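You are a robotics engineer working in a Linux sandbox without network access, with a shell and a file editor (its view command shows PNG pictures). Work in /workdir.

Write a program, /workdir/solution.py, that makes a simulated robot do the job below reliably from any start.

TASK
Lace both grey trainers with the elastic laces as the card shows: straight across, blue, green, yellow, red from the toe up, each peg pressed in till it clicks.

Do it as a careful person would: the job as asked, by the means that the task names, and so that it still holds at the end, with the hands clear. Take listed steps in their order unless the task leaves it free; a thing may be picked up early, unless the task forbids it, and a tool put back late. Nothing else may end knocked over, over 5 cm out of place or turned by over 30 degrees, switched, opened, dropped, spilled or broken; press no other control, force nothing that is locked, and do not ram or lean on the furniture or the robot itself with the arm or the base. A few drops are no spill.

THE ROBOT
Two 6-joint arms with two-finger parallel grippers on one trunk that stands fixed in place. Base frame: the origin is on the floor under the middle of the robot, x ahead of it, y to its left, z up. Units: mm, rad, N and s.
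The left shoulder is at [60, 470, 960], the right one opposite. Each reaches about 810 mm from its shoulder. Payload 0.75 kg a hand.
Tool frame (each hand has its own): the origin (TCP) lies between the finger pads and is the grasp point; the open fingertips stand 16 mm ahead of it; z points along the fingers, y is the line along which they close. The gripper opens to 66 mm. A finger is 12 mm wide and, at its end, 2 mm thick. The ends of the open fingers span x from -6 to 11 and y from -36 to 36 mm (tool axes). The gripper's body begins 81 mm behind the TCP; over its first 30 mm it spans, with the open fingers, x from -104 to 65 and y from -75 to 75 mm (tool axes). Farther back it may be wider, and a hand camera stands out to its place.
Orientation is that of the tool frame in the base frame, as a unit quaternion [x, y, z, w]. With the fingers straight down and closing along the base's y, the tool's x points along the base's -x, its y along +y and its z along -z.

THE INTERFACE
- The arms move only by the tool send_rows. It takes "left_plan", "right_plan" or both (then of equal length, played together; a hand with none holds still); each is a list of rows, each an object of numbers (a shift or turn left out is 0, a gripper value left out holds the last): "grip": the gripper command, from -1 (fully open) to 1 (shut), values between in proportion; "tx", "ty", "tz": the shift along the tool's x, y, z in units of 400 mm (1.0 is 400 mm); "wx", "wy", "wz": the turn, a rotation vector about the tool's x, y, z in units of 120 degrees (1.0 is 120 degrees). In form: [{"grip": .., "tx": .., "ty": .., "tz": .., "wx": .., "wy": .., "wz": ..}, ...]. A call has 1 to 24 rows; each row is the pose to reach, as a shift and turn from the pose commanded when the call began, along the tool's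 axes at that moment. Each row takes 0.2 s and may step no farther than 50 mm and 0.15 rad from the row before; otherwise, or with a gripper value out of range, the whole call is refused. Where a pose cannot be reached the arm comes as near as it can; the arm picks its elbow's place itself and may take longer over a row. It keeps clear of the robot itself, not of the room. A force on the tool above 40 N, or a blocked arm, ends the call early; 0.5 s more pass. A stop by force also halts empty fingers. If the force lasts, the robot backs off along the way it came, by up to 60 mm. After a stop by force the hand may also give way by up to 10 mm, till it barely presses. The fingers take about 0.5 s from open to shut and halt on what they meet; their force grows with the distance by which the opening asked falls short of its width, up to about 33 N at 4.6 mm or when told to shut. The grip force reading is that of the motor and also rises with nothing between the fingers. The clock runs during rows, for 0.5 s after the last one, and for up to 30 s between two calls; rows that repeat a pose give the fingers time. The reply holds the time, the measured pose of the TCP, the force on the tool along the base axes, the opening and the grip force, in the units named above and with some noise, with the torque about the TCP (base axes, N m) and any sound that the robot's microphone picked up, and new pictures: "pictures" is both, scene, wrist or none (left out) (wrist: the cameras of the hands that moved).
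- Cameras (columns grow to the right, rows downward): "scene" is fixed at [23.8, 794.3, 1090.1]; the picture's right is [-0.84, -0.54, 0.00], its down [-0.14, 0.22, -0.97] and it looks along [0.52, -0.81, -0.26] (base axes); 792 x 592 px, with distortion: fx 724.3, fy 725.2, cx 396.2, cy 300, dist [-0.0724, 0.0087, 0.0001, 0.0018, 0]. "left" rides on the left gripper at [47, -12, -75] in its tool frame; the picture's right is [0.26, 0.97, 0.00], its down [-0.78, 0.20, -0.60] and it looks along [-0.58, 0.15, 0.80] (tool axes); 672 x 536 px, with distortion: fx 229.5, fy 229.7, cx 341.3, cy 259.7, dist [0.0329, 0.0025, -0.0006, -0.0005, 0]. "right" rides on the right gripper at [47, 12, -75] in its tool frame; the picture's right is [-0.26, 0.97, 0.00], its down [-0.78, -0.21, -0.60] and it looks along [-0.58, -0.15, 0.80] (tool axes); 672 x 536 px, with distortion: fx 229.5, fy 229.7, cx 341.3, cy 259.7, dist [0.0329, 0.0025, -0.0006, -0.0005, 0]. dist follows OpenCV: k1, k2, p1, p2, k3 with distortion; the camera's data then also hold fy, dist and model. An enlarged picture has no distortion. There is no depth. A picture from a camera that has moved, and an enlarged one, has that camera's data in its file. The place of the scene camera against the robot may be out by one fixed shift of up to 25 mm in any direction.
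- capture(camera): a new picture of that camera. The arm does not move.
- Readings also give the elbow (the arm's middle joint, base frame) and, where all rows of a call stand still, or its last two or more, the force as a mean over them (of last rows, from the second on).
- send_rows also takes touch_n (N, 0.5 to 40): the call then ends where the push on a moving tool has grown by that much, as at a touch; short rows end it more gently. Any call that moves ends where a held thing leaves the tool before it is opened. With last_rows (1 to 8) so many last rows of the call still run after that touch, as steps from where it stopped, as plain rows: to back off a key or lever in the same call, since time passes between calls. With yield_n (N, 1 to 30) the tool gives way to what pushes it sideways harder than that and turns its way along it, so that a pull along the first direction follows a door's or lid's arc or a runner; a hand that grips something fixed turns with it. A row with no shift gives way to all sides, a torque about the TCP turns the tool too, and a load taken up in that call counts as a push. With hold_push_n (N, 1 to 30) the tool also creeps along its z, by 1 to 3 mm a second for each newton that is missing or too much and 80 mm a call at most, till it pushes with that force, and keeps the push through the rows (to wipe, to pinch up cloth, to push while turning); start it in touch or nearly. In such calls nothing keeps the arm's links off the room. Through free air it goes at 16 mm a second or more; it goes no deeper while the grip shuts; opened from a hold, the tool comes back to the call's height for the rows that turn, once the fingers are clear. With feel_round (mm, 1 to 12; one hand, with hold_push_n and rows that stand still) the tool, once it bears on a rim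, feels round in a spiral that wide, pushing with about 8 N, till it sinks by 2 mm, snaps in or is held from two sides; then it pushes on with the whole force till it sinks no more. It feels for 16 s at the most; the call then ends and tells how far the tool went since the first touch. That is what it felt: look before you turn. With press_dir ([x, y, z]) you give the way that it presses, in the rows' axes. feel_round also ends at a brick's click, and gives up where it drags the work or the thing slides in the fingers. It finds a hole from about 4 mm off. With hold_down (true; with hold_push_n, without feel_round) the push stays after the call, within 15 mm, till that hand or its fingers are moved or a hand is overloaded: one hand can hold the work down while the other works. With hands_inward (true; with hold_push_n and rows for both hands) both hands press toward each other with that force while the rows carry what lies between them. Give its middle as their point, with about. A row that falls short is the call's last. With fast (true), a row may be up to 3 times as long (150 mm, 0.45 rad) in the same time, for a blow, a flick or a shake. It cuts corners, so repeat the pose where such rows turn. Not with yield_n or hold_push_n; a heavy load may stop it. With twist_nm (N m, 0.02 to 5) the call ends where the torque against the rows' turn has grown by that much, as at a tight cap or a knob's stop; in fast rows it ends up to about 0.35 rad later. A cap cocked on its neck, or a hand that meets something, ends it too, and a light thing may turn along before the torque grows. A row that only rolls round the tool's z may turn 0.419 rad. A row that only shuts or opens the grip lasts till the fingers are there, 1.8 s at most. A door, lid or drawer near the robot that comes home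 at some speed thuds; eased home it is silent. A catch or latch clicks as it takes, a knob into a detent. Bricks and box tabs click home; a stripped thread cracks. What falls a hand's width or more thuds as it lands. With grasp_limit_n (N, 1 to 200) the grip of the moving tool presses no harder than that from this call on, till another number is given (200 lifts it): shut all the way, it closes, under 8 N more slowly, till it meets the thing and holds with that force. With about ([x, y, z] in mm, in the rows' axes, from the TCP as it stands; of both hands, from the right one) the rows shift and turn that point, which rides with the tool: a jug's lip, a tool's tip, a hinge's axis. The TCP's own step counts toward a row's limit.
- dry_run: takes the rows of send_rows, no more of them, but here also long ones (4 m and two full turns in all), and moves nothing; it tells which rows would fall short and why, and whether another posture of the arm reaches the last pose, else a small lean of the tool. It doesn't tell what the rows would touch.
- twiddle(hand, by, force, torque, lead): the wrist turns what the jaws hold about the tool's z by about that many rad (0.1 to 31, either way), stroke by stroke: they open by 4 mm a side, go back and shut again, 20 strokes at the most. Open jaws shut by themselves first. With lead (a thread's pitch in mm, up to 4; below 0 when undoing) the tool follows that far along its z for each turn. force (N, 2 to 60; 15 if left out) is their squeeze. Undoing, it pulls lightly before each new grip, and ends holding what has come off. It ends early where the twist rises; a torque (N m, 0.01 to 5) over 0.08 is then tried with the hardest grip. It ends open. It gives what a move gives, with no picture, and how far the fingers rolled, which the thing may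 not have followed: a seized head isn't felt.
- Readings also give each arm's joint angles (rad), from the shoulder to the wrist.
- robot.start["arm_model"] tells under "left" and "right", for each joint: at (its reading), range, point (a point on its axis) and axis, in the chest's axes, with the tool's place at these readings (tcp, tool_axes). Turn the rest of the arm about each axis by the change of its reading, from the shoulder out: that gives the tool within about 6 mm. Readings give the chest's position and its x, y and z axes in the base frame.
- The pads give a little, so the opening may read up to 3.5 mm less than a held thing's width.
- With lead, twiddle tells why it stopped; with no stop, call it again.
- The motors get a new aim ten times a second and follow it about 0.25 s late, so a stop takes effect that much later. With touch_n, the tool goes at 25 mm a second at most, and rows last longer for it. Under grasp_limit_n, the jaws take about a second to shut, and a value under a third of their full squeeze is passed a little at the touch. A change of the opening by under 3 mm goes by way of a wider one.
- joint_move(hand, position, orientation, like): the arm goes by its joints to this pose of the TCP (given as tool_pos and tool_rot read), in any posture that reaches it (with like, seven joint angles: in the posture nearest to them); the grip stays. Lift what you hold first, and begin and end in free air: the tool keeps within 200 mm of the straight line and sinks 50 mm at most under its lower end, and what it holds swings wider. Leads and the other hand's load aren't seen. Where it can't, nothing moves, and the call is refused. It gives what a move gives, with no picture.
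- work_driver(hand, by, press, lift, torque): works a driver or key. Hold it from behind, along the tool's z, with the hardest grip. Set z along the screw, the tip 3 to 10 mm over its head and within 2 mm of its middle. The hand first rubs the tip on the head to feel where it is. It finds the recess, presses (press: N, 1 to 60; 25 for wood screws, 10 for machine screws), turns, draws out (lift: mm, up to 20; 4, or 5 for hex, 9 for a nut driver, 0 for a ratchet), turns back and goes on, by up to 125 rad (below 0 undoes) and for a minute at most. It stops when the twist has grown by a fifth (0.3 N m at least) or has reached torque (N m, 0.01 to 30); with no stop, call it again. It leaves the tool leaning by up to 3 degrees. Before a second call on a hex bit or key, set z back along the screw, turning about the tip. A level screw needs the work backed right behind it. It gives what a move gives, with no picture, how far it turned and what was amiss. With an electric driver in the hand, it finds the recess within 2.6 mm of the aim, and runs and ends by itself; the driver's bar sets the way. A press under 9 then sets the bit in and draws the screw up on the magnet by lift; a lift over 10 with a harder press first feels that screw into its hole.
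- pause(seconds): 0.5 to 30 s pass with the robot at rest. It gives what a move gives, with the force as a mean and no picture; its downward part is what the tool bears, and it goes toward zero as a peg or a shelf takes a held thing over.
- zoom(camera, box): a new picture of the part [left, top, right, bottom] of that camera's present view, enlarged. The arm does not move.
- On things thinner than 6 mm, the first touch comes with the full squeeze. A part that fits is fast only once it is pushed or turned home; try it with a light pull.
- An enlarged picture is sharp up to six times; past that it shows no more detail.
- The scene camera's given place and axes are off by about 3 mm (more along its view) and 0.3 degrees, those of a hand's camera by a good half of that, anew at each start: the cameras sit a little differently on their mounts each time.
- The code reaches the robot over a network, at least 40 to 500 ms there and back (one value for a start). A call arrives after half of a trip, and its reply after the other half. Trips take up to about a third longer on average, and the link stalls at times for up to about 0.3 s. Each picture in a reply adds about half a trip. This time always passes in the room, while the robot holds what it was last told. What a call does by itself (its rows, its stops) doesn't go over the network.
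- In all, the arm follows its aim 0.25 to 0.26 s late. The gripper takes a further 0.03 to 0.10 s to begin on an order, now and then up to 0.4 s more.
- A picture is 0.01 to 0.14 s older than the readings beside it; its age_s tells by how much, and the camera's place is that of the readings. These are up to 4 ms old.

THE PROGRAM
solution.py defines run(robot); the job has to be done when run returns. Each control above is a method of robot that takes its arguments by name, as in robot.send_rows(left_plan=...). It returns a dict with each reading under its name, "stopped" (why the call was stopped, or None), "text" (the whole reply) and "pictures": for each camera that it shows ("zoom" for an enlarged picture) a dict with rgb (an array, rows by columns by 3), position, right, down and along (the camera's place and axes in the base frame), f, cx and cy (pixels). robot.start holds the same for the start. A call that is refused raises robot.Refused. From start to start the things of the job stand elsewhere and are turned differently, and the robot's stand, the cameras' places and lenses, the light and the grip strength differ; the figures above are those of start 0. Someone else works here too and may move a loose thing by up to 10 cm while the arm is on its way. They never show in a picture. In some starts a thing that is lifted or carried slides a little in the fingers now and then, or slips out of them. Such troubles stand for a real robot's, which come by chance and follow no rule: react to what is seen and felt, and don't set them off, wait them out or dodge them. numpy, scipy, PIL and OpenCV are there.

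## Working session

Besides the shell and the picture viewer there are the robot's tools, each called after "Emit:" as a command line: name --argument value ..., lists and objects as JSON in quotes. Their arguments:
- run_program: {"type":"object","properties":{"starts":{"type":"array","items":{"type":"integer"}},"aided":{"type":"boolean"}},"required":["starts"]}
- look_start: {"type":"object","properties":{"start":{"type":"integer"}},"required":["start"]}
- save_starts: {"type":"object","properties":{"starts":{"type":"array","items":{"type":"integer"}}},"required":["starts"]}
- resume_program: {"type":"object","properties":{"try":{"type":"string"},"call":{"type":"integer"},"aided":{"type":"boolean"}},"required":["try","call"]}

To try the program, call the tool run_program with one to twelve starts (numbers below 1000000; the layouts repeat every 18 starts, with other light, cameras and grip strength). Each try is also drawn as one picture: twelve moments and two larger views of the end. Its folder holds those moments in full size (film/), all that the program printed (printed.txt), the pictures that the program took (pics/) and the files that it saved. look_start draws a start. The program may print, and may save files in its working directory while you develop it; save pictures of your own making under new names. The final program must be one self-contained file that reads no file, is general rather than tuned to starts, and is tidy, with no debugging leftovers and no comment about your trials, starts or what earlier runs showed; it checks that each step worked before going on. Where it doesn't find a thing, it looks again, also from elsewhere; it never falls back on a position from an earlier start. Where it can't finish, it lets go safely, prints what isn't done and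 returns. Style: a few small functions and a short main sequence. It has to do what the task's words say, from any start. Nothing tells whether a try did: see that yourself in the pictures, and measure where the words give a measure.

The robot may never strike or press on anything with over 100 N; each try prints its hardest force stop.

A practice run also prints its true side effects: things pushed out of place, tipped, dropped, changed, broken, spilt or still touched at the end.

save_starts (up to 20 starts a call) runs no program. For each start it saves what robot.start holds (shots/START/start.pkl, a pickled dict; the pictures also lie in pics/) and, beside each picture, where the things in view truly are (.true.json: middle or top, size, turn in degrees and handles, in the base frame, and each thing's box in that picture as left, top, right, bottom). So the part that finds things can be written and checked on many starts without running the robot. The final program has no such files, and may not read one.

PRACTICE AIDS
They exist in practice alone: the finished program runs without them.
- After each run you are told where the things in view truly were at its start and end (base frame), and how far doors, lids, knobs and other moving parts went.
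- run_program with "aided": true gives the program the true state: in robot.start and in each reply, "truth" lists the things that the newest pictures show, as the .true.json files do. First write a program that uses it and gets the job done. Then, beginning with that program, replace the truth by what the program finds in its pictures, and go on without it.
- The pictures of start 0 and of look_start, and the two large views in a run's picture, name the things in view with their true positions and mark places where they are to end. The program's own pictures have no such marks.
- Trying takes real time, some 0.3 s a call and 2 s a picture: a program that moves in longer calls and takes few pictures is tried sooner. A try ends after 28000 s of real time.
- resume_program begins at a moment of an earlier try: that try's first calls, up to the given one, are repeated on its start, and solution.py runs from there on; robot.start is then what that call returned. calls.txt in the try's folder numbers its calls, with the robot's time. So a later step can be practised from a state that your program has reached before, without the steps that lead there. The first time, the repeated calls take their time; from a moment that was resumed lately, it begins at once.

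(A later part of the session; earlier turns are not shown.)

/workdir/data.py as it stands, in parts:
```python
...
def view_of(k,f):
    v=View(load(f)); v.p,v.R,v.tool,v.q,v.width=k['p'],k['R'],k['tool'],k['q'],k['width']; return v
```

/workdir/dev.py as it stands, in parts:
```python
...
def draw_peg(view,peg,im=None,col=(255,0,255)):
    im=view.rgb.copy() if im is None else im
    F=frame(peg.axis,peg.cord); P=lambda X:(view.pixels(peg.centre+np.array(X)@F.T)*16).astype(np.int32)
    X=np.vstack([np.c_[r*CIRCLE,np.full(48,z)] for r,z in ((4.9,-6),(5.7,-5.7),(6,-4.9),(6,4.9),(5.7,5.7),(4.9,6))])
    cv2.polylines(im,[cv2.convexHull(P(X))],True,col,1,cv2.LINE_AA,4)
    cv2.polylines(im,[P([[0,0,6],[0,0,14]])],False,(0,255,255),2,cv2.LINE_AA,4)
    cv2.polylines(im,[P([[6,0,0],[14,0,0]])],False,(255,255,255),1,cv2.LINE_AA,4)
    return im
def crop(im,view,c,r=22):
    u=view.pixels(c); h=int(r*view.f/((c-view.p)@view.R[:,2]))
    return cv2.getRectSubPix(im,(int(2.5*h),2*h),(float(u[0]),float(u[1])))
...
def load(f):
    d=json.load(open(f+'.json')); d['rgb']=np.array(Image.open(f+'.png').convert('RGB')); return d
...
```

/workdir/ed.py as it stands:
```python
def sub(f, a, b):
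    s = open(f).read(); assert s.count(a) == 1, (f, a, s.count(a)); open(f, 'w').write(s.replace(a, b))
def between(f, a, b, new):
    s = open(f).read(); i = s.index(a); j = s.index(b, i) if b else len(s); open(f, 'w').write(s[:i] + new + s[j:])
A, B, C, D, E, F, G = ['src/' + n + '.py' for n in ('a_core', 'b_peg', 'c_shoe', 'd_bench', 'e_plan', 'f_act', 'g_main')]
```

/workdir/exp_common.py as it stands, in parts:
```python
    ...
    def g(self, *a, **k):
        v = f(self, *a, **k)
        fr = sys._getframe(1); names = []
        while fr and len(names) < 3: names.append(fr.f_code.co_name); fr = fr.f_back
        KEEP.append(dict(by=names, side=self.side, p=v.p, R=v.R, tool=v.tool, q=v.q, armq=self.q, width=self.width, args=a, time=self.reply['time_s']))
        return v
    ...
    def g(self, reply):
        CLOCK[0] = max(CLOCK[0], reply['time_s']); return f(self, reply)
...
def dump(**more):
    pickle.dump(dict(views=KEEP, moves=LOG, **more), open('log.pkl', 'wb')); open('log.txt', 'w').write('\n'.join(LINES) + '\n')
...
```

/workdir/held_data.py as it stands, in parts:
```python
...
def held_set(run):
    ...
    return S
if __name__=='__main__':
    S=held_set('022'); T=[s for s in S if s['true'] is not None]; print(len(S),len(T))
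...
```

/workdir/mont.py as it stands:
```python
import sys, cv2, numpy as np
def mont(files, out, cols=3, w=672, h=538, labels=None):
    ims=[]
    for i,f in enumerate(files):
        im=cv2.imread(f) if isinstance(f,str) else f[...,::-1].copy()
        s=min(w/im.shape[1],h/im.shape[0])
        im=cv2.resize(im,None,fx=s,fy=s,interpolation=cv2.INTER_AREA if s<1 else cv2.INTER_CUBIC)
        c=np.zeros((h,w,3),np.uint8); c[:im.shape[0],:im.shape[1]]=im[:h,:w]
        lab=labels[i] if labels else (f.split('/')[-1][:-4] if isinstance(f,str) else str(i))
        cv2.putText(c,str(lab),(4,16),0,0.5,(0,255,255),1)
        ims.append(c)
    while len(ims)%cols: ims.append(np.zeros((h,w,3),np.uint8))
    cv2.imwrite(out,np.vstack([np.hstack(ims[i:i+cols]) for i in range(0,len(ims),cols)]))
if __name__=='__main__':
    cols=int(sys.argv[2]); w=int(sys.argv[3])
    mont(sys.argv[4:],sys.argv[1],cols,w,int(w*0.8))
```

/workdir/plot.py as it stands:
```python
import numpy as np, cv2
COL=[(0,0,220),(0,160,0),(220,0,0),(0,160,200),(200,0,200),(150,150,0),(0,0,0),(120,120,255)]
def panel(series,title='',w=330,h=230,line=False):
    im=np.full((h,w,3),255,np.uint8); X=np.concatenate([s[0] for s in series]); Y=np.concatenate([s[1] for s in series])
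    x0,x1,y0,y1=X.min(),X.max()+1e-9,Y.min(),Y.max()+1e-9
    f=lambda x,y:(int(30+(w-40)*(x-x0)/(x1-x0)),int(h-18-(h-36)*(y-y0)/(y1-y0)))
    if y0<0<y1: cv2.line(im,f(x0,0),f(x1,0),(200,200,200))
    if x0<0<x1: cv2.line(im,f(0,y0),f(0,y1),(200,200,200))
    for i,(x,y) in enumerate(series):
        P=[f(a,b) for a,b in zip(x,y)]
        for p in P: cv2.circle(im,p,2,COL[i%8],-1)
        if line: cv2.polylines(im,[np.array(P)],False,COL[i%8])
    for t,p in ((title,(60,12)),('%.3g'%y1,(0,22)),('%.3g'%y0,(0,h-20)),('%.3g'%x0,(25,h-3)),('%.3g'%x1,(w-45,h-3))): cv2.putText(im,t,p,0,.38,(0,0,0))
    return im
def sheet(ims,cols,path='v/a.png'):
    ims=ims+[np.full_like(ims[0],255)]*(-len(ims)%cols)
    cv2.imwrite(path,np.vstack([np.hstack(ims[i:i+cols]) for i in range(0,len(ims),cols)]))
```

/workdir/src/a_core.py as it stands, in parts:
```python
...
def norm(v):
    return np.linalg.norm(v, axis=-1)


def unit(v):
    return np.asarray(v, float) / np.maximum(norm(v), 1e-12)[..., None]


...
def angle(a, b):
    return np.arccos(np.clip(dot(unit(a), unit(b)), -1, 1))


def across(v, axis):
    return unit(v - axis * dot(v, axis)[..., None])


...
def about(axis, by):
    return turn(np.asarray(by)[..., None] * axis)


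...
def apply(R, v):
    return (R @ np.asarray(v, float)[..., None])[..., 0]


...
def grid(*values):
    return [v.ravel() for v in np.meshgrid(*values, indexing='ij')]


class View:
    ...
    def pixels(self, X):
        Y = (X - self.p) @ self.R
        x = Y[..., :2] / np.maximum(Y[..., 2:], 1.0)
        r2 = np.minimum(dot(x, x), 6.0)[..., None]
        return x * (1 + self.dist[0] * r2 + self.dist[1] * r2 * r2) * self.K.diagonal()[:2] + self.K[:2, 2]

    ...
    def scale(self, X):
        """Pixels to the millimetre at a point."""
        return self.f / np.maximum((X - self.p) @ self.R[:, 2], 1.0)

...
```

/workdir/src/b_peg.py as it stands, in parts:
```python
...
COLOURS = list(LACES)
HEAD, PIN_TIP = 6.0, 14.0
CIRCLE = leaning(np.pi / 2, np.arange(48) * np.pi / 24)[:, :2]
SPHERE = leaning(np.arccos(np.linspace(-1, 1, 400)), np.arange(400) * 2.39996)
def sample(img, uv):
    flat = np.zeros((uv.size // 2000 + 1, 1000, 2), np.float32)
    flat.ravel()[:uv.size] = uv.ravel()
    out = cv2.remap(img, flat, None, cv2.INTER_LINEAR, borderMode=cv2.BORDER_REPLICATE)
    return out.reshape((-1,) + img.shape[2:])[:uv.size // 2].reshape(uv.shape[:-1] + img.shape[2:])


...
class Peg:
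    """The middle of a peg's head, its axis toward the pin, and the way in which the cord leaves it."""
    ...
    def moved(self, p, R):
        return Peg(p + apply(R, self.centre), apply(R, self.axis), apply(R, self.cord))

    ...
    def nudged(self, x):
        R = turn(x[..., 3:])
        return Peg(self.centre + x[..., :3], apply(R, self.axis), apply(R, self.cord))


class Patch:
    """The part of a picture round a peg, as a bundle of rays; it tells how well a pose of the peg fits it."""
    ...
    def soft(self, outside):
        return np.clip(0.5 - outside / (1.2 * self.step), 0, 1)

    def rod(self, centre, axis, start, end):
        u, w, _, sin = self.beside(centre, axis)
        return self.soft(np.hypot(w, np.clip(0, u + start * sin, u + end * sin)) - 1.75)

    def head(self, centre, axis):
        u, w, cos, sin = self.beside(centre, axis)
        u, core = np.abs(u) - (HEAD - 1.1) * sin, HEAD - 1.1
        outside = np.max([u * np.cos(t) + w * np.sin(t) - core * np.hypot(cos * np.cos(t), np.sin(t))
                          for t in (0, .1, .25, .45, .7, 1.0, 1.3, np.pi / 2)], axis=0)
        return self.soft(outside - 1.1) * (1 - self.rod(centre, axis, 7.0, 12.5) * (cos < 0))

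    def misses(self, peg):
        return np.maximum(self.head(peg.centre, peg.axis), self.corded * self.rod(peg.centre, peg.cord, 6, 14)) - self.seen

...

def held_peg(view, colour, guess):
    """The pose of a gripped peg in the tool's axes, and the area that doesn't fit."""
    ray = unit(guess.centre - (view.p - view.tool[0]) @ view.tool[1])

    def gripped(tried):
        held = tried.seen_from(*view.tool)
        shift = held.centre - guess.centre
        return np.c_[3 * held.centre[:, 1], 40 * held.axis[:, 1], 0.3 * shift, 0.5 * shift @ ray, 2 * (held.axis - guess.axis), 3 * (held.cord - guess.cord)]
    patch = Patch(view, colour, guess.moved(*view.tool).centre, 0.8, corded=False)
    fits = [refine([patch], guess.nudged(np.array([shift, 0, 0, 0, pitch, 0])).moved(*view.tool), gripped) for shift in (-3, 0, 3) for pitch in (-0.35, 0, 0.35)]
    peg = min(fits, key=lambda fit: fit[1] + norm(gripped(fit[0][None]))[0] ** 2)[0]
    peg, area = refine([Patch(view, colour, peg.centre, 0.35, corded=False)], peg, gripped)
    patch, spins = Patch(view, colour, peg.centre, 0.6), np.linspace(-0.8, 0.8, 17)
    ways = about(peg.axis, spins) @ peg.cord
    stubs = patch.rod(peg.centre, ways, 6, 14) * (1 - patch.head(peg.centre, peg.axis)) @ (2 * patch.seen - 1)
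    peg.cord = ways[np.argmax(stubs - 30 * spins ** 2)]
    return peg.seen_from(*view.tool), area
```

```bash
cd /workdir && python held_data.py && cat data.py
```

```text
180 94
blue 76:+1/-1 76:+2/-1 50:-3/-5 50:-11/-5 87:-10/-12 71:+3/+3 71:+2/+3 86:-8/-11 56:-2/-1 61:-4/-6 61:-4/-6 57:+0/-2 50:+0/+4 50:-2/+4 56:-2/-1 -89:+11/+4 47:+3/+7 47:+3/+7 57:-3/-2 -75:+6/+0 -74:+6/+0 47:-4/-2 63:-3/+1 62:-4/+2 57:-6/-2 57:-7/-2 -100:+18/+15 -78:+10/+3 -78:+5/+3 48:+1/-3
green 77:+1/-2 77:+1/-2 46:-5/-1 20:+11/+24 73:-6/-8 -139:-4/-5 85:+0/+0 56:-4/-1 56:-4/-1 54:-2/+0 53:-2/+1 55:-6/+0 55:-6/+0 50:+0/-5 54:-9/-9 53:-6/-8 50:-1/+4 69:-6/-4 70:-11/-5 54:-4/+0 54:-4/+0 132:+2/+2 63:-3/+1 52:-9/+2
yellow 51:-7/+3 70:-9/-5 67:-10/-2 57:-9/-2 85:-4/+0 52:-12/-7 52:-11/-7 104:+5/+0 56:-4/-1 55:-7/+0 62:-9/+2
red 
from dev import *
def run_views(run):
    d=pickle.load(open(f'{run}/log.pkl','rb'))
    files=[f[:-4] for f in sorted(glob.glob(f'{run}/pics/*.png')) if not os.path.basename(f).startswith('000')][2:]
    out=[]
    for k,f in zip(d['views'],files):
        out.append((k,f))
    return d,out
def view_of(k,f):
    v=View(load(f)); v.p,v.R,v.tool,v.q,v.width=k['p'],k['R'],k['tool'],k['q'],k['width']; return v
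```

View /workdir/v/a.png

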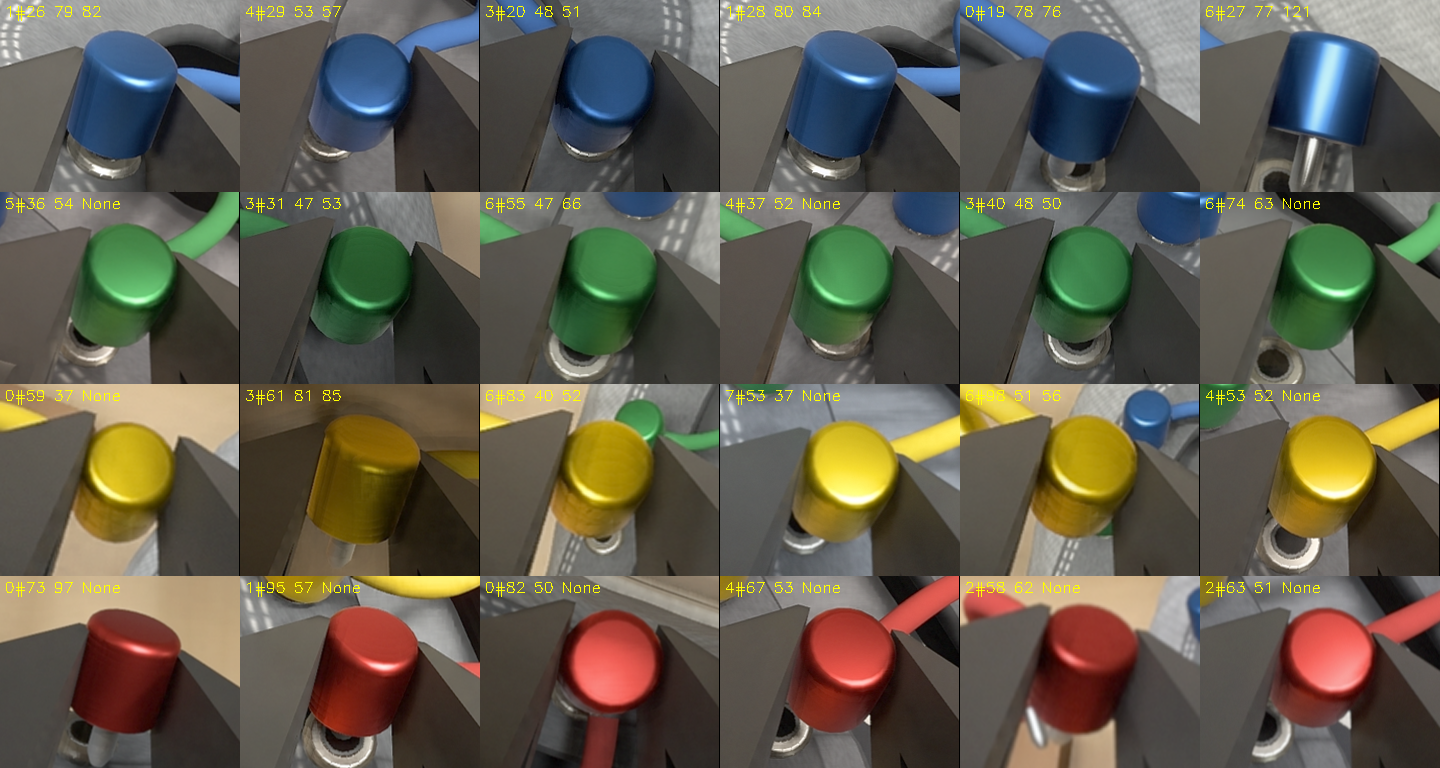

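```bash
cd /workdir && cat > t30.py <<'E'
import glob,re,sys,numpy as np
rows=[]
for f in sorted(glob.glob(f'runs/{sys.argv[1]}_start*/log.txt')):
    prev=None
    for l in open(f):
        w=l.split()
        if len(w)>2 and w[2]=='take': prev=None
        if len(w)>2 and w[2]=='seat': seat=' '.join(w[3:])
        if len(w)>2 and w[2]=='press':
            P=np.array([[float(x) for x in m.split()] for m in re.findall(r'\[(-?[\d.]+ -?[\d.]+ -?[\d.]+)\]',l)])
            rows.append((w[-1],prev is None,f.split('start')[1][0],w[1],seat,P,w[-2])); prev=1
for ok in ('True','False'):
    print(ok)
    for r in [r for r in rows if r[0]==ok and r[1]][:26]:
        print(r[2],r[3],r[4],' '.join('%5.1f'%z for z in r[5][:,2]),'| drift',np.abs(r[5][:,:2]).max(0),r[6])
E
python t30.py 022
```

```text
True
0 #28 1 [10. 0.] -10.0  -8.3  -6.8  -5.3  -4.4  -2.3  -1.1 | drift [0.8 1.2] 14.0
0 #32 0 [0. 0.] -11.1  -8.1  -7.3  -6.9  -4.8  -4.5  -1.4 | drift [1.6 0.9] 9.0
0 #48 3 [10. 0.]  -9.3  -9.0  -7.7  -6.5  -4.9  -4.7  -1.9 | drift [0.8 2. ] 15.0
0 #61 5 [0. 0.] -10.0  -8.8  -7.9  -5.9  -1.7 | drift [0.5 0.4] 12.0
0 #65 4 [0. 0.] -12.1  -7.2  -5.7  -4.4  -4.2  -0.2 | drift [1.2 0.5] 10.0
0 #96 7 [10. 0.] -10.7  -7.2  -5.2  -4.4  -3.8  -0.1 | drift [0.3 0.3] 11.0
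1 #21 1 [10. 0.] -11.3  -7.2  -6.2  -4.7  -4.1  -1.0 | drift [0.4 0.6] 8.0
1 #61 3 [10. 0.] -10.8  -8.8  -8.7  -8.6  -8.0  -2.9   0.8 | drift [0.6 1.4] 11.0
1 #70 5 [10. 0.] -10.8  -5.8  -5.5  -3.7  -0.2   1.1 | drift [0.5 0.8] 10.0
1 #74 4 [10. 0.] -10.0  -7.0  -5.2  -4.2  -3.4  -0.6 | drift [1.8 1.6] 8.0
1 #82 7 [20. 0.] -11.0  -8.4  -6.1  -5.7  -3.8  -0.3 | drift [0.8 0.4] 8.0
1 #116 6 [0. 0.] -11.4  -7.2  -6.0  -4.2  -0.6 | drift [0.6 1.2] 8.0
2 #21 1 [0. 0.] -10.8  -6.6  -5.9  -4.8  -3.3  -2.9   0.2 | drift [1.2 2.6] 11.0
2 #25 0 [0. 0.] -10.2  -9.1  -6.9  -6.1  -5.0  -1.4 | drift [0.7 1.3] 9.0
2 #33 3 [0. 0.] -10.5  -4.3  -4.4  -3.8  -0.2 | drift [1.2 0.5] 9.0
2 #41 2 [10. 0.] -10.7  -7.8  -6.3  -5.6  -1.2 | drift [0.3 0.8] 7.0
2 #48 5 [10. 0.] -10.0  -7.5  -7.0  -5.3  -4.3  -0.7 | drift [0.4 0.7] 10.0
2 #52 4 [10. 0.] -10.8  -8.0  -6.4  -4.3  -2.2  -0.1 | drift [0.9 0.9] 11.0
2 #59 7 [30. 0.] -11.8  -9.1  -5.9  -4.8  -3.3  -0.3 | drift [0.7 1.3] 8.0
2 #63 6 [0. 0.] -10.1  -6.9  -4.0  -3.6  -0.1 | drift [0.9 0.8] 8.0
3 #20 1 [0. 0.] -10.1  -7.4  -7.4  -7.0  -2.2  -0.5 | drift [0.2 1.1] 11.0
3 #24 0 [10. 0.] -11.8  -7.7  -6.4  -5.0  -3.7   0.1 | drift [0.9 0.4] 8.0
3 #40 3 [0. 0.] -10.5  -7.0  -6.1  -4.8  -1.5 | drift [0.7 0.4] 10.0
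3 #44 2 [0. 0.] -11.3  -7.1  -4.4  -3.3   0.4 | drift [0.5 1. ] 10.0
3 #66 7 [30. 0.]  -9.6  -7.5  -5.1  -3.9  -0.6 | drift [0.2 0.4] 9.0
3 #91 6 [0. 0.] -11.6  -8.3  -6.1  -5.1  -1.5 | drift [1.2 0.8] 15.0
False
0 #19 1 [20. 11.] -10.3  -6.7  -5.9  -5.1  -3.8  -3.5  -3.5  -3.0 | drift [1.2 0.7] 15.0
0 #40 3 [11. 11.] -11.3  -8.6  -8.3  -6.5  -6.3  -6.4  -6.3  -6.5 | drift [0.8 0.8] 22.0
0 #52 2 [0. 0.] -11.4  -9.0  -8.9  -8.8  -8.5  -8.5  -8.2  -8.1 | drift [1.8 3.3] 16.0
0 #81 7 [20. 0.] -11.1  -6.5  -6.1  -5.6  -5.5  -5.3  -5.0  -4.8 | drift [0.5 0.8] 17.0
1 #25 0 [0. 0.] -11.9  -7.3  -6.1  -5.5  -3.9  -3.0  -1.5  -1.6 | drift [0.8 1.2] 15.0
1 #32 0 [0. 0.] -11.0  -6.6 | drift [2.5 3.7] 0.0
1 #52 3 [10. 0.] -11.1  -8.0  -6.1  -4.7  -3.4  -2.0  -1.3  -1.1 | drift [1.  1.8] 16.0
1 #86 6 [0. 0.] -11.0  -7.5  -5.6  -4.2  -3.4  -3.1  -2.2 | drift [2.7 3.4] 15.0
1 #93 6 [10. 0.] -11.0  -7.6  -6.1  -4.5  -4.0  -3.4  -2.6 | drift [1.8 4.6] 14.0
1 #100 6 [0. 0.] -10.1  -5.4  -3.5  -2.9  -2.1  -2.0 | drift [0.6 4. ] 14.0
1 #108 6 [0. 0.] -10.2  -5.7  -4.7  -3.3  -3.4  -2.2  -1.3   0.2 | drift [0.6 2. ] 21.0
3 #31 3 [10. 0.] -10.2  -8.0  -6.7  -5.7  -4.9  -3.6  -3.4  -3.3 | drift [1.8 2.3] 19.0
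3 #70 6 [0. 0.] -10.6  -8.0  -7.8  -7.5  -1.6  -1.5  -0.9  -0.3 | drift [1.4 3. ] 24.0
3 #77 6 [0. 0.] -10.6  -6.6  -6.2  -6.1  -4.5 | drift [1.6 3.9] 17.0
3 #84 6 [0. 0.] -11.3  -7.4  -6.9  -6.5  -6.6  -5.2 | drift [1.1 4.2] 19.0
4 #52 4 [0. 0.] -11.4  -8.0  -7.3  -7.2  -7.1  -6.9  -6.8  -6.5 | drift [1.3 3.3] 19.0
5 #36 2 [0. 0.] -11.7  -8.1  -7.4  -7.4  -7.1  -7.2  -7.0  -6.4 | drift [1.  3.9] 22.0
5 #70 6 [0. 0.] -10.8  -7.9  -7.6  -7.4 | drift [0.6 4.3] 11.0
5 #78 6 [30. 0.] -11.1  -8.4  -7.8  -6.1  -5.9  -1.9 | drift [5.3 3. ] 15.0
6 #24 1 [20. 0.] -11.9  -9.4  -9.3  -8.6  -5.6  -4.2  -3.8  -2.3 | drift [2.8 3.1] 12.0
6 #37 0 [0. 0.] -10.8  -6.4  -6.3  -5.1  -4.1  -3.5  -3.1  -2.2 | drift [1.4 0.6] 12.0
6 #53 3 [20. 0.]  -9.7  -7.9  -5.2  -5.2  -4.7  -3.7  -3.1  -2.7 | drift [2.4 2.4] 15.0
6 #84 5 [20. 0.]  -9.5  -8.2  -7.1  -5.9  -5.4  -4.2  -4.2  -3.2 | drift [2.1 1.8] 14.0
```

```bash
cd /workdir && cat > t31.py <<'E'
from held_data import *
from plot import *
import os
if not os.path.exists('held022.pkl'):
    S=held_set('022')
    for s in S: s['v']=view_of(s['k'],s['f'])
    pickle.dump(S,open('held022.pkl','wb'))
S=pickle.load(open('held022.pkl','rb'))
F=1.5
def scores(view,peg,blur=0.12):
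    pitches,shifts=np.radians(np.arange(-50,50.1,1.5)),np.arange(-2,2.01,.1)
    ray=unit(peg.centre-view.p); side=across(view.tool[1][:,1],ray); down=np.cross(ray,side); k=view.scale(peg.centre)
    # straightened picture: rows along down, columns along side
    u,w=np.arange(-14,14,.1),np.arange(-6,6.01,.4)
    logs=np.log(cv2.GaussianBlur(view.rgb.astype(np.float32),(0,0),blur*k)+20)
    axes=about(view.tool[1][:,1],pitches)@peg.axis
    near=-across(ray,axes); flank=np.cross(axes,near); cos=axes@ray; up=np.sign(cos)[:,None]*axes
    way=across(up,ray)
    phi=np.linspace(-.75,.75,11)
    ring=np.cos(phi)[:,None,None]*near+np.sin(phi)[:,None,None]*flank
    def edge(X):
        X=X[None]+shifts[:,None,None,None]*down
        return norm((sample(logs,view.pixels(X+.1*way))-sample(logs,view.pixels(X-.1*way))).mean(1))/.2
    c=6-F
    top=edge(peg.centre-c*up-c*ring-F*way); bottom=edge(peg.centre+c*up+c*ring+F*way)
    band=[edge(peg.centre-(c+F*np.cos(t))*up+(c+F*np.sin(t))*ring) for t in (.15,.45,.75,1.05,1.35)]
    flat_=[edge(peg.centre-6*up+r*ring) for r in (3.9,3.3)]+[edge(peg.centre-z*up+6*ring) for z in (3.7,2.9)]
    return pitches,shifts,top,bottom,np.array(band),np.array(flat_),down
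if __name__=='__main__':
    T=[s for s in S if s['true'] is not None]; out=[]
    for s in T:
        v=s['v']; g=s['h'].moved(*v.tool); s['sc']=scores(v,g)
    pickle.dump([{k:s[k] for k in ('sc','true','est','colour','n','i','fresh')} for s in T],open('sc.pkl','wb'))
E
time python t31.py; cat > t32.py <<'E'
import pickle,numpy as np
from plot import *
T=pickle.load(open('sc.pkl','rb'))
def est(s,g0,wb,wf,we,wp,cap):
    p,sh,top,bot,band,flat,_=s['sc']; L=lambda g:np.log(g+g0)
    sc=we*(L(np.minimum(top,cap))+L(np.minimum(bot,cap)))+wb*L(band).mean(0)-wf*L(flat).mean(0)-wp*p**2-0.1*sh[:,None]**2
    i,j=np.unravel_index(sc.argmax(),sc.shape); return s['est']-np.degrees(p[j]),sh[i]
tr=np.array([s['true'] for s in T]); e0=np.array([s['est'] for s in T])-tr
print('old',np.median(e0),np.percentile(np.abs(e0),[50,75,90,100]))
for g0 in (.05,.15):
  for wb,wf in ((0,0),(1,1),(2,2),(2,0),(3,2)):
    for cap in (.6,2):
        e=np.array([est(s,g0,wb,wf,1,1,cap)[0] for s in T])-tr; print(g0,wb,wf,cap,np.median(e).round(1),np.percentile(np.abs(e),[50,75,90,100]).round(1))
e=np.array([est(s,.05,2,2,1,1,.6)[0] for s in T])-tr
col=np.array([s['colour'] for s in T])
sheet([panel([(tr[col==c],x[col==c]) for c in ('yellow','green','blue')],t,700,400) for t,x in (('old',e0),('new',e))],2)
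E
python t32.py
```

```text
old -4.25 [ 5.75 11.   19.1  45.75]
0.05 0 0 0.6 -3.6 [ 4.1  8.4 13.2 48. ]
0.05 0 0 2 -1.0 [ 3.3  5.2 10.7 41.8]
0.05 1 1 0.6 0.5 [ 1.5  2.9  5.5 26.5]
0.05 1 1 2 0.8 [ 1.3  2.8  5.3 28. ]
0.05 2 2 0.6 0.6 [ 1.5  2.9  5.2 26.5]
0.05 2 2 2 1.0 [ 1.3  2.8  5.3 28. ]
0.05 2 0 0.6 1.0 [ 1.6  3.5 15.1 39.8]
0.05 2 0 2 0.8 [ 1.6  2.5  4.8 27. ]
0.05 3 2 0.6 0.7 [ 1.4  3.   5.5 28. ]
0.05 3 2 2 1.0 [ 1.3  2.5  4.8 28. ]
0.15 0 0 0.6 -3.6 [ 4.1  8.4 13.2 48. ]
0.15 0 0 2 -1.0 [ 3.3  5.2 10.4 41.8]
0.15 1 1 0.6 0.5 [ 1.3  2.8  5.9 26.5]
0.15 1 1 2 0.8 [ 1.5  2.7  5.3 26.5]
0.15 2 2 0.6 0.6 [ 1.4  2.9  5.9 28. ]
0.15 2 2 2 1.0 [ 1.3  2.5  4.8 28. ]
0.15 2 0 0.6 0.9 [ 1.5  3.7 22.5 39.8]
0.15 2 0 2 0.8 [ 1.6  2.5  4.8 27. ]
0.15 3 2 0.6 0.7 [ 1.5  3.   6.2 28. ]
0.15 3 2 2 0.9 [ 1.2  2.5  4.8 28. ]
real	0m7.633s
user	0m6.758s
sys	0m0.700s
```

View /workdir/v/a.png

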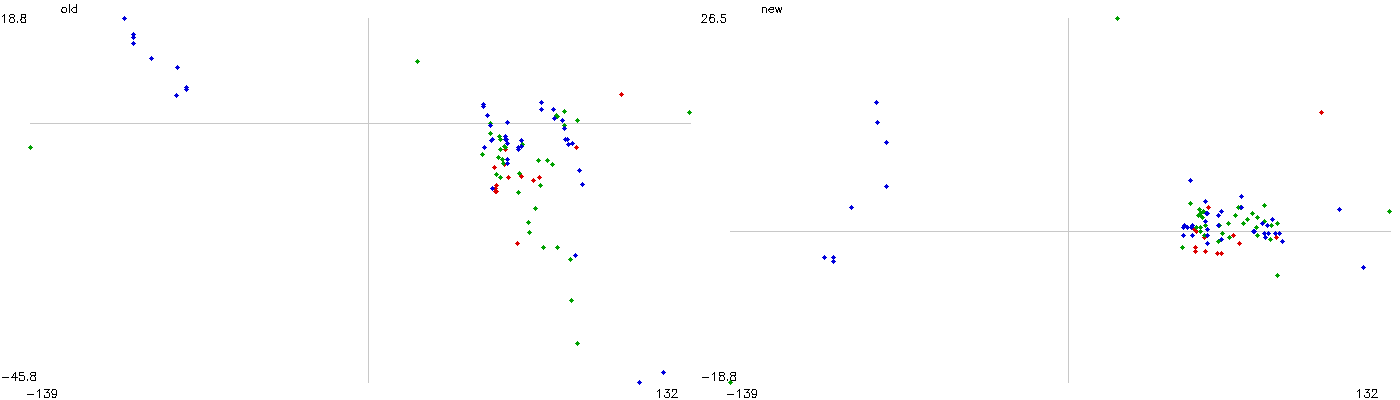

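```bash
cd /workdir && cat > t33.py <<'E'
from t31 import *
T=pickle.load(open('sc.pkl','rb')); SS=[s for s in S if s['true'] is not None]
def est(s,g0=.1,wb=3,wf=2,we=1,wp=1,cap=2):
    p,sh,top,bot,band,flat,_=s['sc']; L=lambda g:np.log(g+g0)
    sc=we*(L(np.minimum(top,cap))+L(np.minimum(bot,cap)))+wb*L(band).mean(0)-wf*L(flat).mean(0)-wp*p**2-0.1*sh[:,None]**2
    i,j=np.unravel_index(sc.argmax(),sc.shape); return s['est']-np.degrees(p[j]),sh[i]
ims=[];lab=[]
for t,s in zip(T,SS):
    e,sh=est(t)
    if abs(e-s['true'])>4 or s['true']<0:
        v=s['v']; g=s['h'].moved(*v.tool); ims.append(crop((255*(v.rgb/255.)**.7).astype(np.uint8),v,g.centre,14)); lab.append('%s#%d o%d n%d t%d p%d %.1f'%(s['n'],s['i'],s['est'],e,s['true'],s['slant'],sh))
mont(ims,'v/a.png',6,260,208,lab)
E
python t33.py
```

```text
(no output)
```

View /workdir/v/a.png

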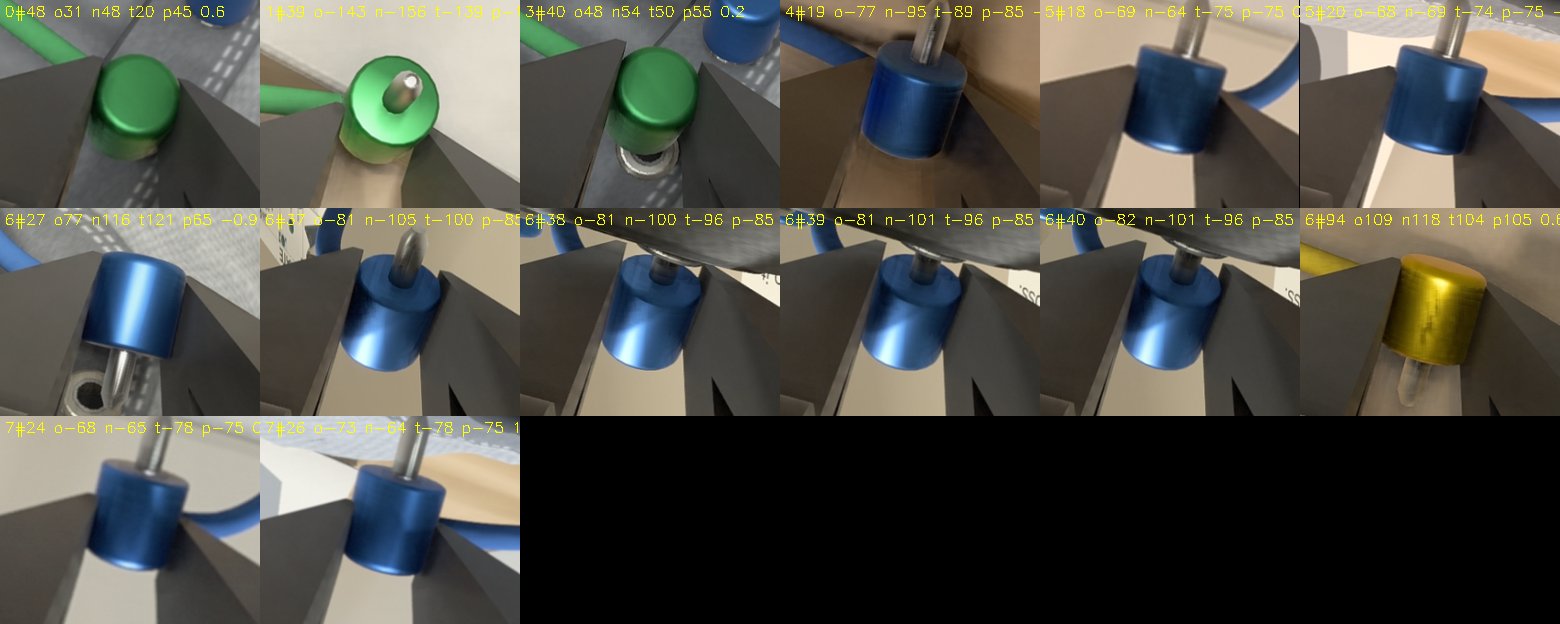

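```bash
cd /workdir && cat > t34.py <<'E'
from t31 import *
T=[s for s in S if s['true'] is not None and not (s['n']=='0' and s['i']==48)]
def prep(s):
    v=s['v']; s['logs']=np.log(cv2.GaussianBlur(v.rgb.astype(np.float32),(0,0),.12*v.scale(s['h'].moved(*v.tool).centre))+20)
for s in T: prep(s)
def edges(s,pts):
    view=s['v']; a=np.radians(s['true']); peg=Peg(s['h'].centre,np.array([-np.sin(a),0,np.cos(a)]),s['h'].cord).moved(*view.tool)
    ray=unit(peg.centre-view.p); ax=peg.axis; near=-across(ray,ax); flank=np.cross(ax,near); way=across(ax,ray); cos=ax@ray
    phi=np.linspace(-.7,.7,11); ring=np.cos(phi)[:,None]*near+np.sin(phi)[:,None]*flank
    off=np.arange(-3,3.01,.05); out=[]
    for r,z,d in pts(np.sign(cos)):
        X=peg.centre+z*ax+r*ring+d*way; X=X[None]+off[:,None,None]*way
        out.append(norm((sample(s['logs'],view.pixels(X+.1*way))-sample(s['logs'],view.pixels(X-.1*way))).mean(1))/.2)
    return off,out,np.degrees(angle(ax,ray))
res=[]
for s in T:
    off,(top,bot,b2),th=edges(s,lambda sg:[(-sg*4.5,-4.5,-1.5),(sg*6,5,0),(-sg*6,5,0)])
    t=off[np.argmax(top*(np.abs(off)<1.5))]; b=off[np.argmax(bot*(np.abs(off-t+.3)<1.3))]; c=off[np.argmax(b2*(np.abs(off-t)<1.5))]
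    res.append((th,t,b-t,c-t,COLOURS.index(s['colour'])))
res=np.array(res)
sheet([panel([(res[res[:,4]==c,0],res[res[:,4]==c,k]) for c in (2,1,0)],t,500,400) for k,t in ((1,'top'),(2,'bottom - top'),(3,'other bottom rim - top'))],3)
print(np.round([s['h'].centre for s in T if s['fresh']],1).mean(0),np.round([s['h'].centre for s in T if s['fresh']],1).std(0))
E
python t34.py
```

```text
[ 2.31  0.05 14.23] [1.76 0.11 1.18]
```

View /workdir/v/a.png

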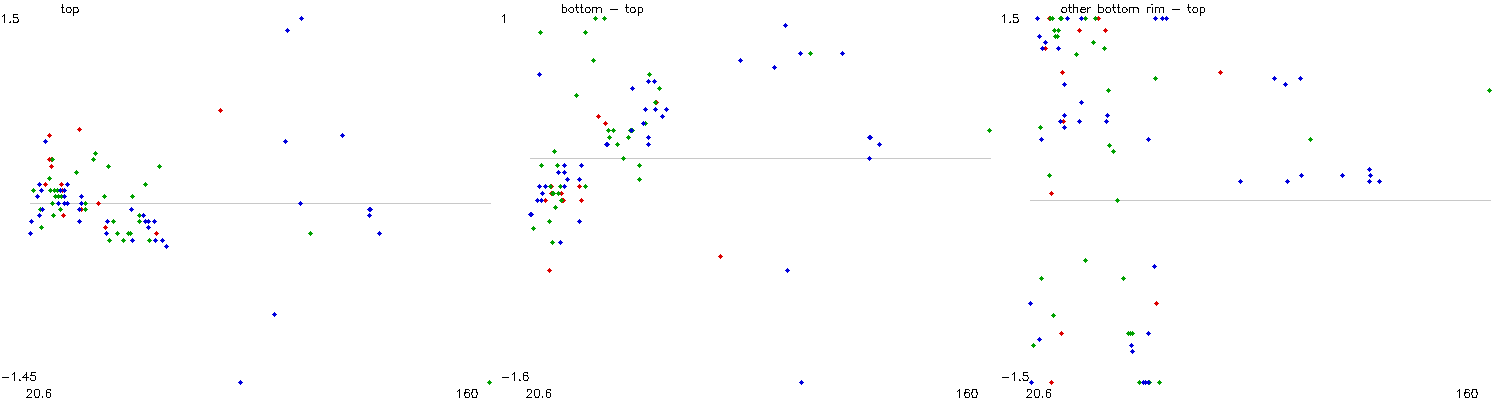

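```bash
cd /workdir
python - <<'E'
from ed import *
sub(B,"HEAD, PIN_TIP = 6.0, 14.0\n","# A peg's head: half its length, its radius, and the radius of its rounded top edge.\nHEAD, RADIUS, ROUNDING = 6.0, 5.7, 1.5\n")
between(B,"        u, core = np.abs(u) - (HEAD - 1.1) * sin","    def misses(self, peg)",'''        edge = np.where(u > 0, ROUNDING, 0.5)
        u = np.abs(u) - (HEAD - edge) * sin
        outside = np.max([u * np.cos(t) + w * np.sin(t) - (RADIUS - edge) * np.hypot(cos * np.cos(t), np.sin(t))
                          for t in (0, .1, .25, .45, .7, 1.0, 1.3, np.pi / 2)], axis=0)
        return self.soft(outside - edge) * (1 - self.rod(centre, axis, 7.0, 12.5) * (cos < 0))

''')
sub(B,"def held_peg(view",'''def pitched(view, peg):
    """Set a gripped peg's pitch between the fingers by the edges of its head: the two ends, and the rim that faces the camera."""
    hinge, ray = view.tool[1][:, 1], unit(peg.centre - view.p)
    logs = np.log(cv2.GaussianBlur(view.rgb.astype(np.float32), (0, 0), 0.12 * view.scale(peg.centre)) + 20)
    pitch, shift = grid(np.radians(np.arange(-45, 46, 1.5)), np.arange(-1.5, 1.55, 0.1))
    tried = peg.nudged(np.c_[np.outer(shift, np.cross(ray, hinge)), np.outer(pitch, hinge)])
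    arc = apply(about(tried.axis, np.linspace(-0.75, 0.75, 11)[:, None]), -across(ray, tried.axis))
    way, facing, core = across(tried.axis, ray), np.sign(tried.axis @ ray), RADIUS - ROUNDING

    def edges(*rings, out=0.0):
        X = np.array([tried.centre + np.reshape(radius, (-1, 1)) * arc + along * tried.axis + out * way for radius, along in rings])
        steps = sample(logs, view.pixels(X + 0.1 * way)) - sample(logs, view.pixels(X - 0.1 * way))
        return np.log(0.1 + 5 * norm(steps.mean(1))).mean(0)
    ends = edges((-facing * core, ROUNDING - HEAD), out=-ROUNDING) + edges((facing * RADIUS, HEAD - 0.2))
    rounded = edges(*[(core + ROUNDING * np.sin(t), ROUNDING * (1 - np.cos(t)) - HEAD) for t in np.linspace(0.15, 1.35, 5)])
    top = 3 * rounded - 2 * edges((core - 0.6, -HEAD), (core - 1.2, -HEAD), (RADIUS, -3.7), (RADIUS, -2.9))
    underside = 2 * edges((RADIUS, HEAD - 0.2)) - edges((RADIUS - 1, HEAD - 0.2), (RADIUS, HEAD - 1.2))
    return tried[np.argmax(ends + np.where(facing > 0, top, underside) - pitch ** 2 - 0.2 * shift ** 2)]


def held_peg(view''')
sub(B,"    patch, spins = Patch(view, colour, peg.centre, 0.6)","    peg = pitched(view, peg)\n    patch, spins = Patch(view, colour, peg.centre, 0.6)")
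E
grep -n PIN_TIP src/*.py *.py | head; cat dev.py | head -20; cat > t35.py <<'E'
from t31 import *
out=[];t0=time.time()
for s in S:
    h,area=held_peg(s['v'],s['colour'],s['h']); s['new']=np.degrees(np.arctan2(-h.axis[0],h.axis[2])); s['area']=area; s['h2']=h
T=[s for s in S if s['true'] is not None]; print((time.time()-t0)/len(S))
tr=np.array([s['true'] for s in T]); e=np.array([s['new'] for s in T])-tr; print(np.median(e),np.percentile(np.abs(e),[50,75,90,100]))
print([(s['n'],s['i'],round(s['true']),round(s['new'])) for s in T if abs(s['new']-s['true'])>4 or s['true']<0])
print(np.percentile([s['area'] for s in S],[50,90,100]))
for c in COLOURS: d=np.array([s['new']-s['slant'] for s in S if s['fresh'] and s['colour']==c]); print(c,np.round(d).astype(int))
ims=[];lab=[]
for s in [s for s in S if s['colour']=='red'][:24]:
    v=s['v']; g=s['h2'].moved(*v.tool); ims.append(crop(draw_peg(v,g,(255*(v.rgb/255.)**.7).astype(np.uint8)),v,g.centre,13)); lab.append('%s#%d o%d n%d p%d'%(s['n'],s['i'],s['est'],s['new'],s['slant']))
mont(ims,'v/a.png',6,250,200,lab)
E
sed -n '/def draw_peg/,/^def /p' dev.py
```

```text
solution.py:286:HEAD, PIN_TIP = 6.0, 14.0
import pickle,sys,glob,json,os
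exec(open('/workdir/src/a_core.py').read()); [exec(open(f).read(),globals()) for f in sorted(glob.glob('/workdir/src/*.py'))[1:]]
from mont import mont
np.set_printoptions(suppress=True,linewidth=200,precision=2)
class Fake:
    def send_rows(s,**k): return s.start
    def __init__(s,n): s.start=pickle.load(open(f'/workdir/shots/{n}/start.pkl','rb'))
def draw_peg(view,peg,im=None,col=(255,0,255)):
    im=view.rgb.copy() if im is None else im
    F=frame(peg.axis,peg.cord); P=lambda X:(view.pixels(peg.centre+np.array(X)@F.T)*16).astype(np.int32)
    X=np.vstack([np.c_[r*CIRCLE,np.full(48,z)] for r,z in ((4.9,-6),(5.7,-5.7),(6,-4.9),(6,4.9),(5.7,5.7),(4.9,6))])
    cv2.polylines(im,[cv2.convexHull(P(X))],True,col,1,cv2.LINE_AA,4)
    cv2.polylines(im,[P([[0,0,6],[0,0,14]])],False,(0,255,255),2,cv2.LINE_AA,4)
    cv2.polylines(im,[P([[6,0,0],[14,0,0]])],False,(255,255,255),1,cv2.LINE_AA,4)
    return im
def crop(im,view,c,r=22):
    u=view.pixels(c); h=int(r*view.f/((c-view.p)@view.R[:,2]))
    return cv2.getRectSubPix(im,(int(2.5*h),2*h),(float(u[0]),float(u[1])))
from PIL import Image
def load(f):
def draw_peg(view,peg,im=None,col=(255,0,255)):
    im=view.rgb.copy() if im is None else im
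    F=frame(peg.axis,peg.cord); P=lambda X:(view.pixels(peg.centre+np.array(X)@F.T)*16).astype(np.int32)
    X=np.vstack([np.c_[r*CIRCLE,np.full(48,z)] for r,z in ((4.9,-6),(5.7,-5.7),(6,-4.9),(6,4.9),(5.7,5.7),(4.9,6))])
    cv2.polylines(im,[cv2.convexHull(P(X))],True,col,1,cv2.LINE_AA,4)
    cv2.polylines(im,[P([[0,0,6],[0,0,14]])],False,(0,255,255),2,cv2.LINE_AA,4)
    cv2.polylines(im,[P([[6,0,0],[14,0,0]])],False,(255,255,255),1,cv2.LINE_AA,4)
    return im
def crop(im,view,c,r=22):
```

```bash
cd /workdir && python - <<'E'
from ed import *
sub('dev.py',"((4.9,-6),(5.7,-5.7),(6,-4.9),(6,4.9),(5.7,5.7),(4.9,6))])","((4.2,-6),(5.26,-5.56),(5.7,-4.5),(5.7,5.8))])\n    cv2.polylines(im,[P(np.c_[4.2*CIRCLE,np.full(48,-6)])],True,col,1,cv2.LINE_AA,4)")
E
python t35.py
```

```text
0.25891713566250274
-1.9632898342627918 [ 2.33  3.13  4.44 24.5 ]
[('0', 32, 88, 82), ('0', 48, 20, 45), ('1', 39, -139, -137), ('1', 55, 83, 78), ('4', 19, -89, -91), ('4', 29, 57, 52), ('5', 18, -75, -64), ('5', 20, -75, -63), ('6', 27, 121, 117), ('6', 37, -100, -100), ('6', 38, -97, -93), ('6', 39, -97, -95), ('6', 40, -97, -95), ('6', 87, 61, 57), ('6', 94, 104, 120), ('7', 24, -79, -66), ('7', 26, -79, -64), ('7', 49, 63, 58)]
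[1.11 3.27 8.06]
blue [  0  -2   3   3   7  -6  -5   8  -1   5   6   1  -7  -7   0  -6  -8  -9  -3  11  12   1  -5  -3  -1   1 -15  -4   9  11   2]
green [ 1  0  0  0  5  8  0 -1 -1 -2 -3 -2 -2  4  6  6  6 -6 -1  0 -2 -2  1  3  5 -2 -3 -4  0 -2 -5 -3 -5 -4  1]
yellow [-3 -6 -6  2  0 -5  3  2 -5 -2 -2 -2 -4  5  5 15 -1  0 -1 -3 -7 -4]
red [ -1  -2   3  -9  14  -2  -1   1   1  -1   1   8 -33   3  -4  -4  -6   0  -1 -27  -3  -8   2   0  -2   3  -6  -6  -5   2 -20  -1 -16  12]
```

View /workdir/v/a.png

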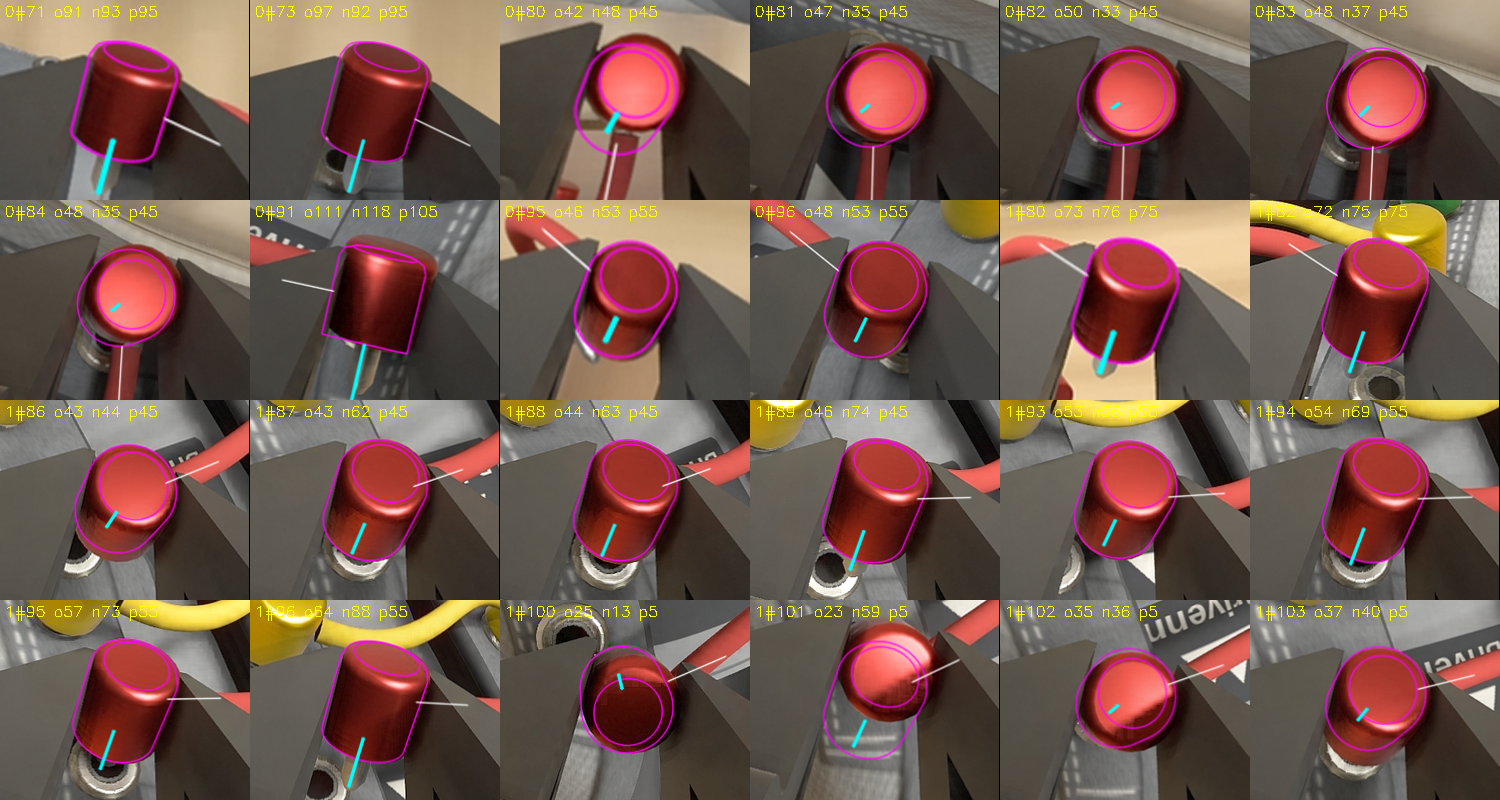

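```bash
cd /workdir && grep -n "def pitched" -A22 src/b_peg.py | head -30
```

```text
197:def pitched(view, peg):
198-    """Set a gripped peg's pitch between the fingers by the edges of its head: the two ends, and the rim that faces the camera."""
199-    hinge, ray = view.tool[1][:, 1], unit(peg.centre - view.p)
200-    logs = np.log(cv2.GaussianBlur(view.rgb.astype(np.float32), (0, 0), 0.12 * view.scale(peg.centre)) + 20)
201-    pitch, shift = grid(np.radians(np.arange(-45, 46, 1.5)), np.arange(-1.5, 1.55, 0.1))
202-    tried = peg.nudged(np.c_[np.outer(shift, np.cross(ray, hinge)), np.outer(pitch, hinge)])
203-    arc = apply(about(tried.axis, np.linspace(-0.75, 0.75, 11)[:, None]), -across(ray, tried.axis))
204-    way, facing, core = across(tried.axis, ray), np.sign(tried.axis @ ray), RADIUS - ROUNDING
205-
206-    def edges(*rings, out=0.0):
207-        X = np.array([tried.centre + np.reshape(radius, (-1, 1)) * arc + along * tried.axis + out * way for radius, along in rings])
208-        steps = sample(logs, view.pixels(X + 0.1 * way)) - sample(logs, view.pixels(X - 0.1 * way))
209-        return np.log(0.1 + 5 * norm(steps.mean(1))).mean(0)
210-    ends = edges((-facing * core, ROUNDING - HEAD), out=-ROUNDING) + edges((facing * RADIUS, HEAD - 0.2))
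211-    rounded = edges(*[(core + ROUNDING * np.sin(t), ROUNDING * (1 - np.cos(t)) - HEAD) for t in np.linspace(0.15, 1.35, 5)])
212-    top = 3 * rounded - 2 * edges((core - 0.6, -HEAD), (core - 1.2, -HEAD), (RADIUS, -3.7), (RADIUS, -2.9))
213-    underside = 2 * edges((RADIUS, HEAD - 0.2)) - edges((RADIUS - 1, HEAD - 0.2), (RADIUS, HEAD - 1.2))
214-    return tried[np.argmax(ends + np.where(facing > 0, top, underside) - pitch ** 2 - 0.2 * shift ** 2)]
215-
216-
217-def held_peg(view, colour, guess):
218-    """The pose of a gripped peg in the tool's axes, and the area that doesn't fit."""
219-    ray = unit(guess.centre - (view.p - view.tool[0]) @ view.tool[1])
```

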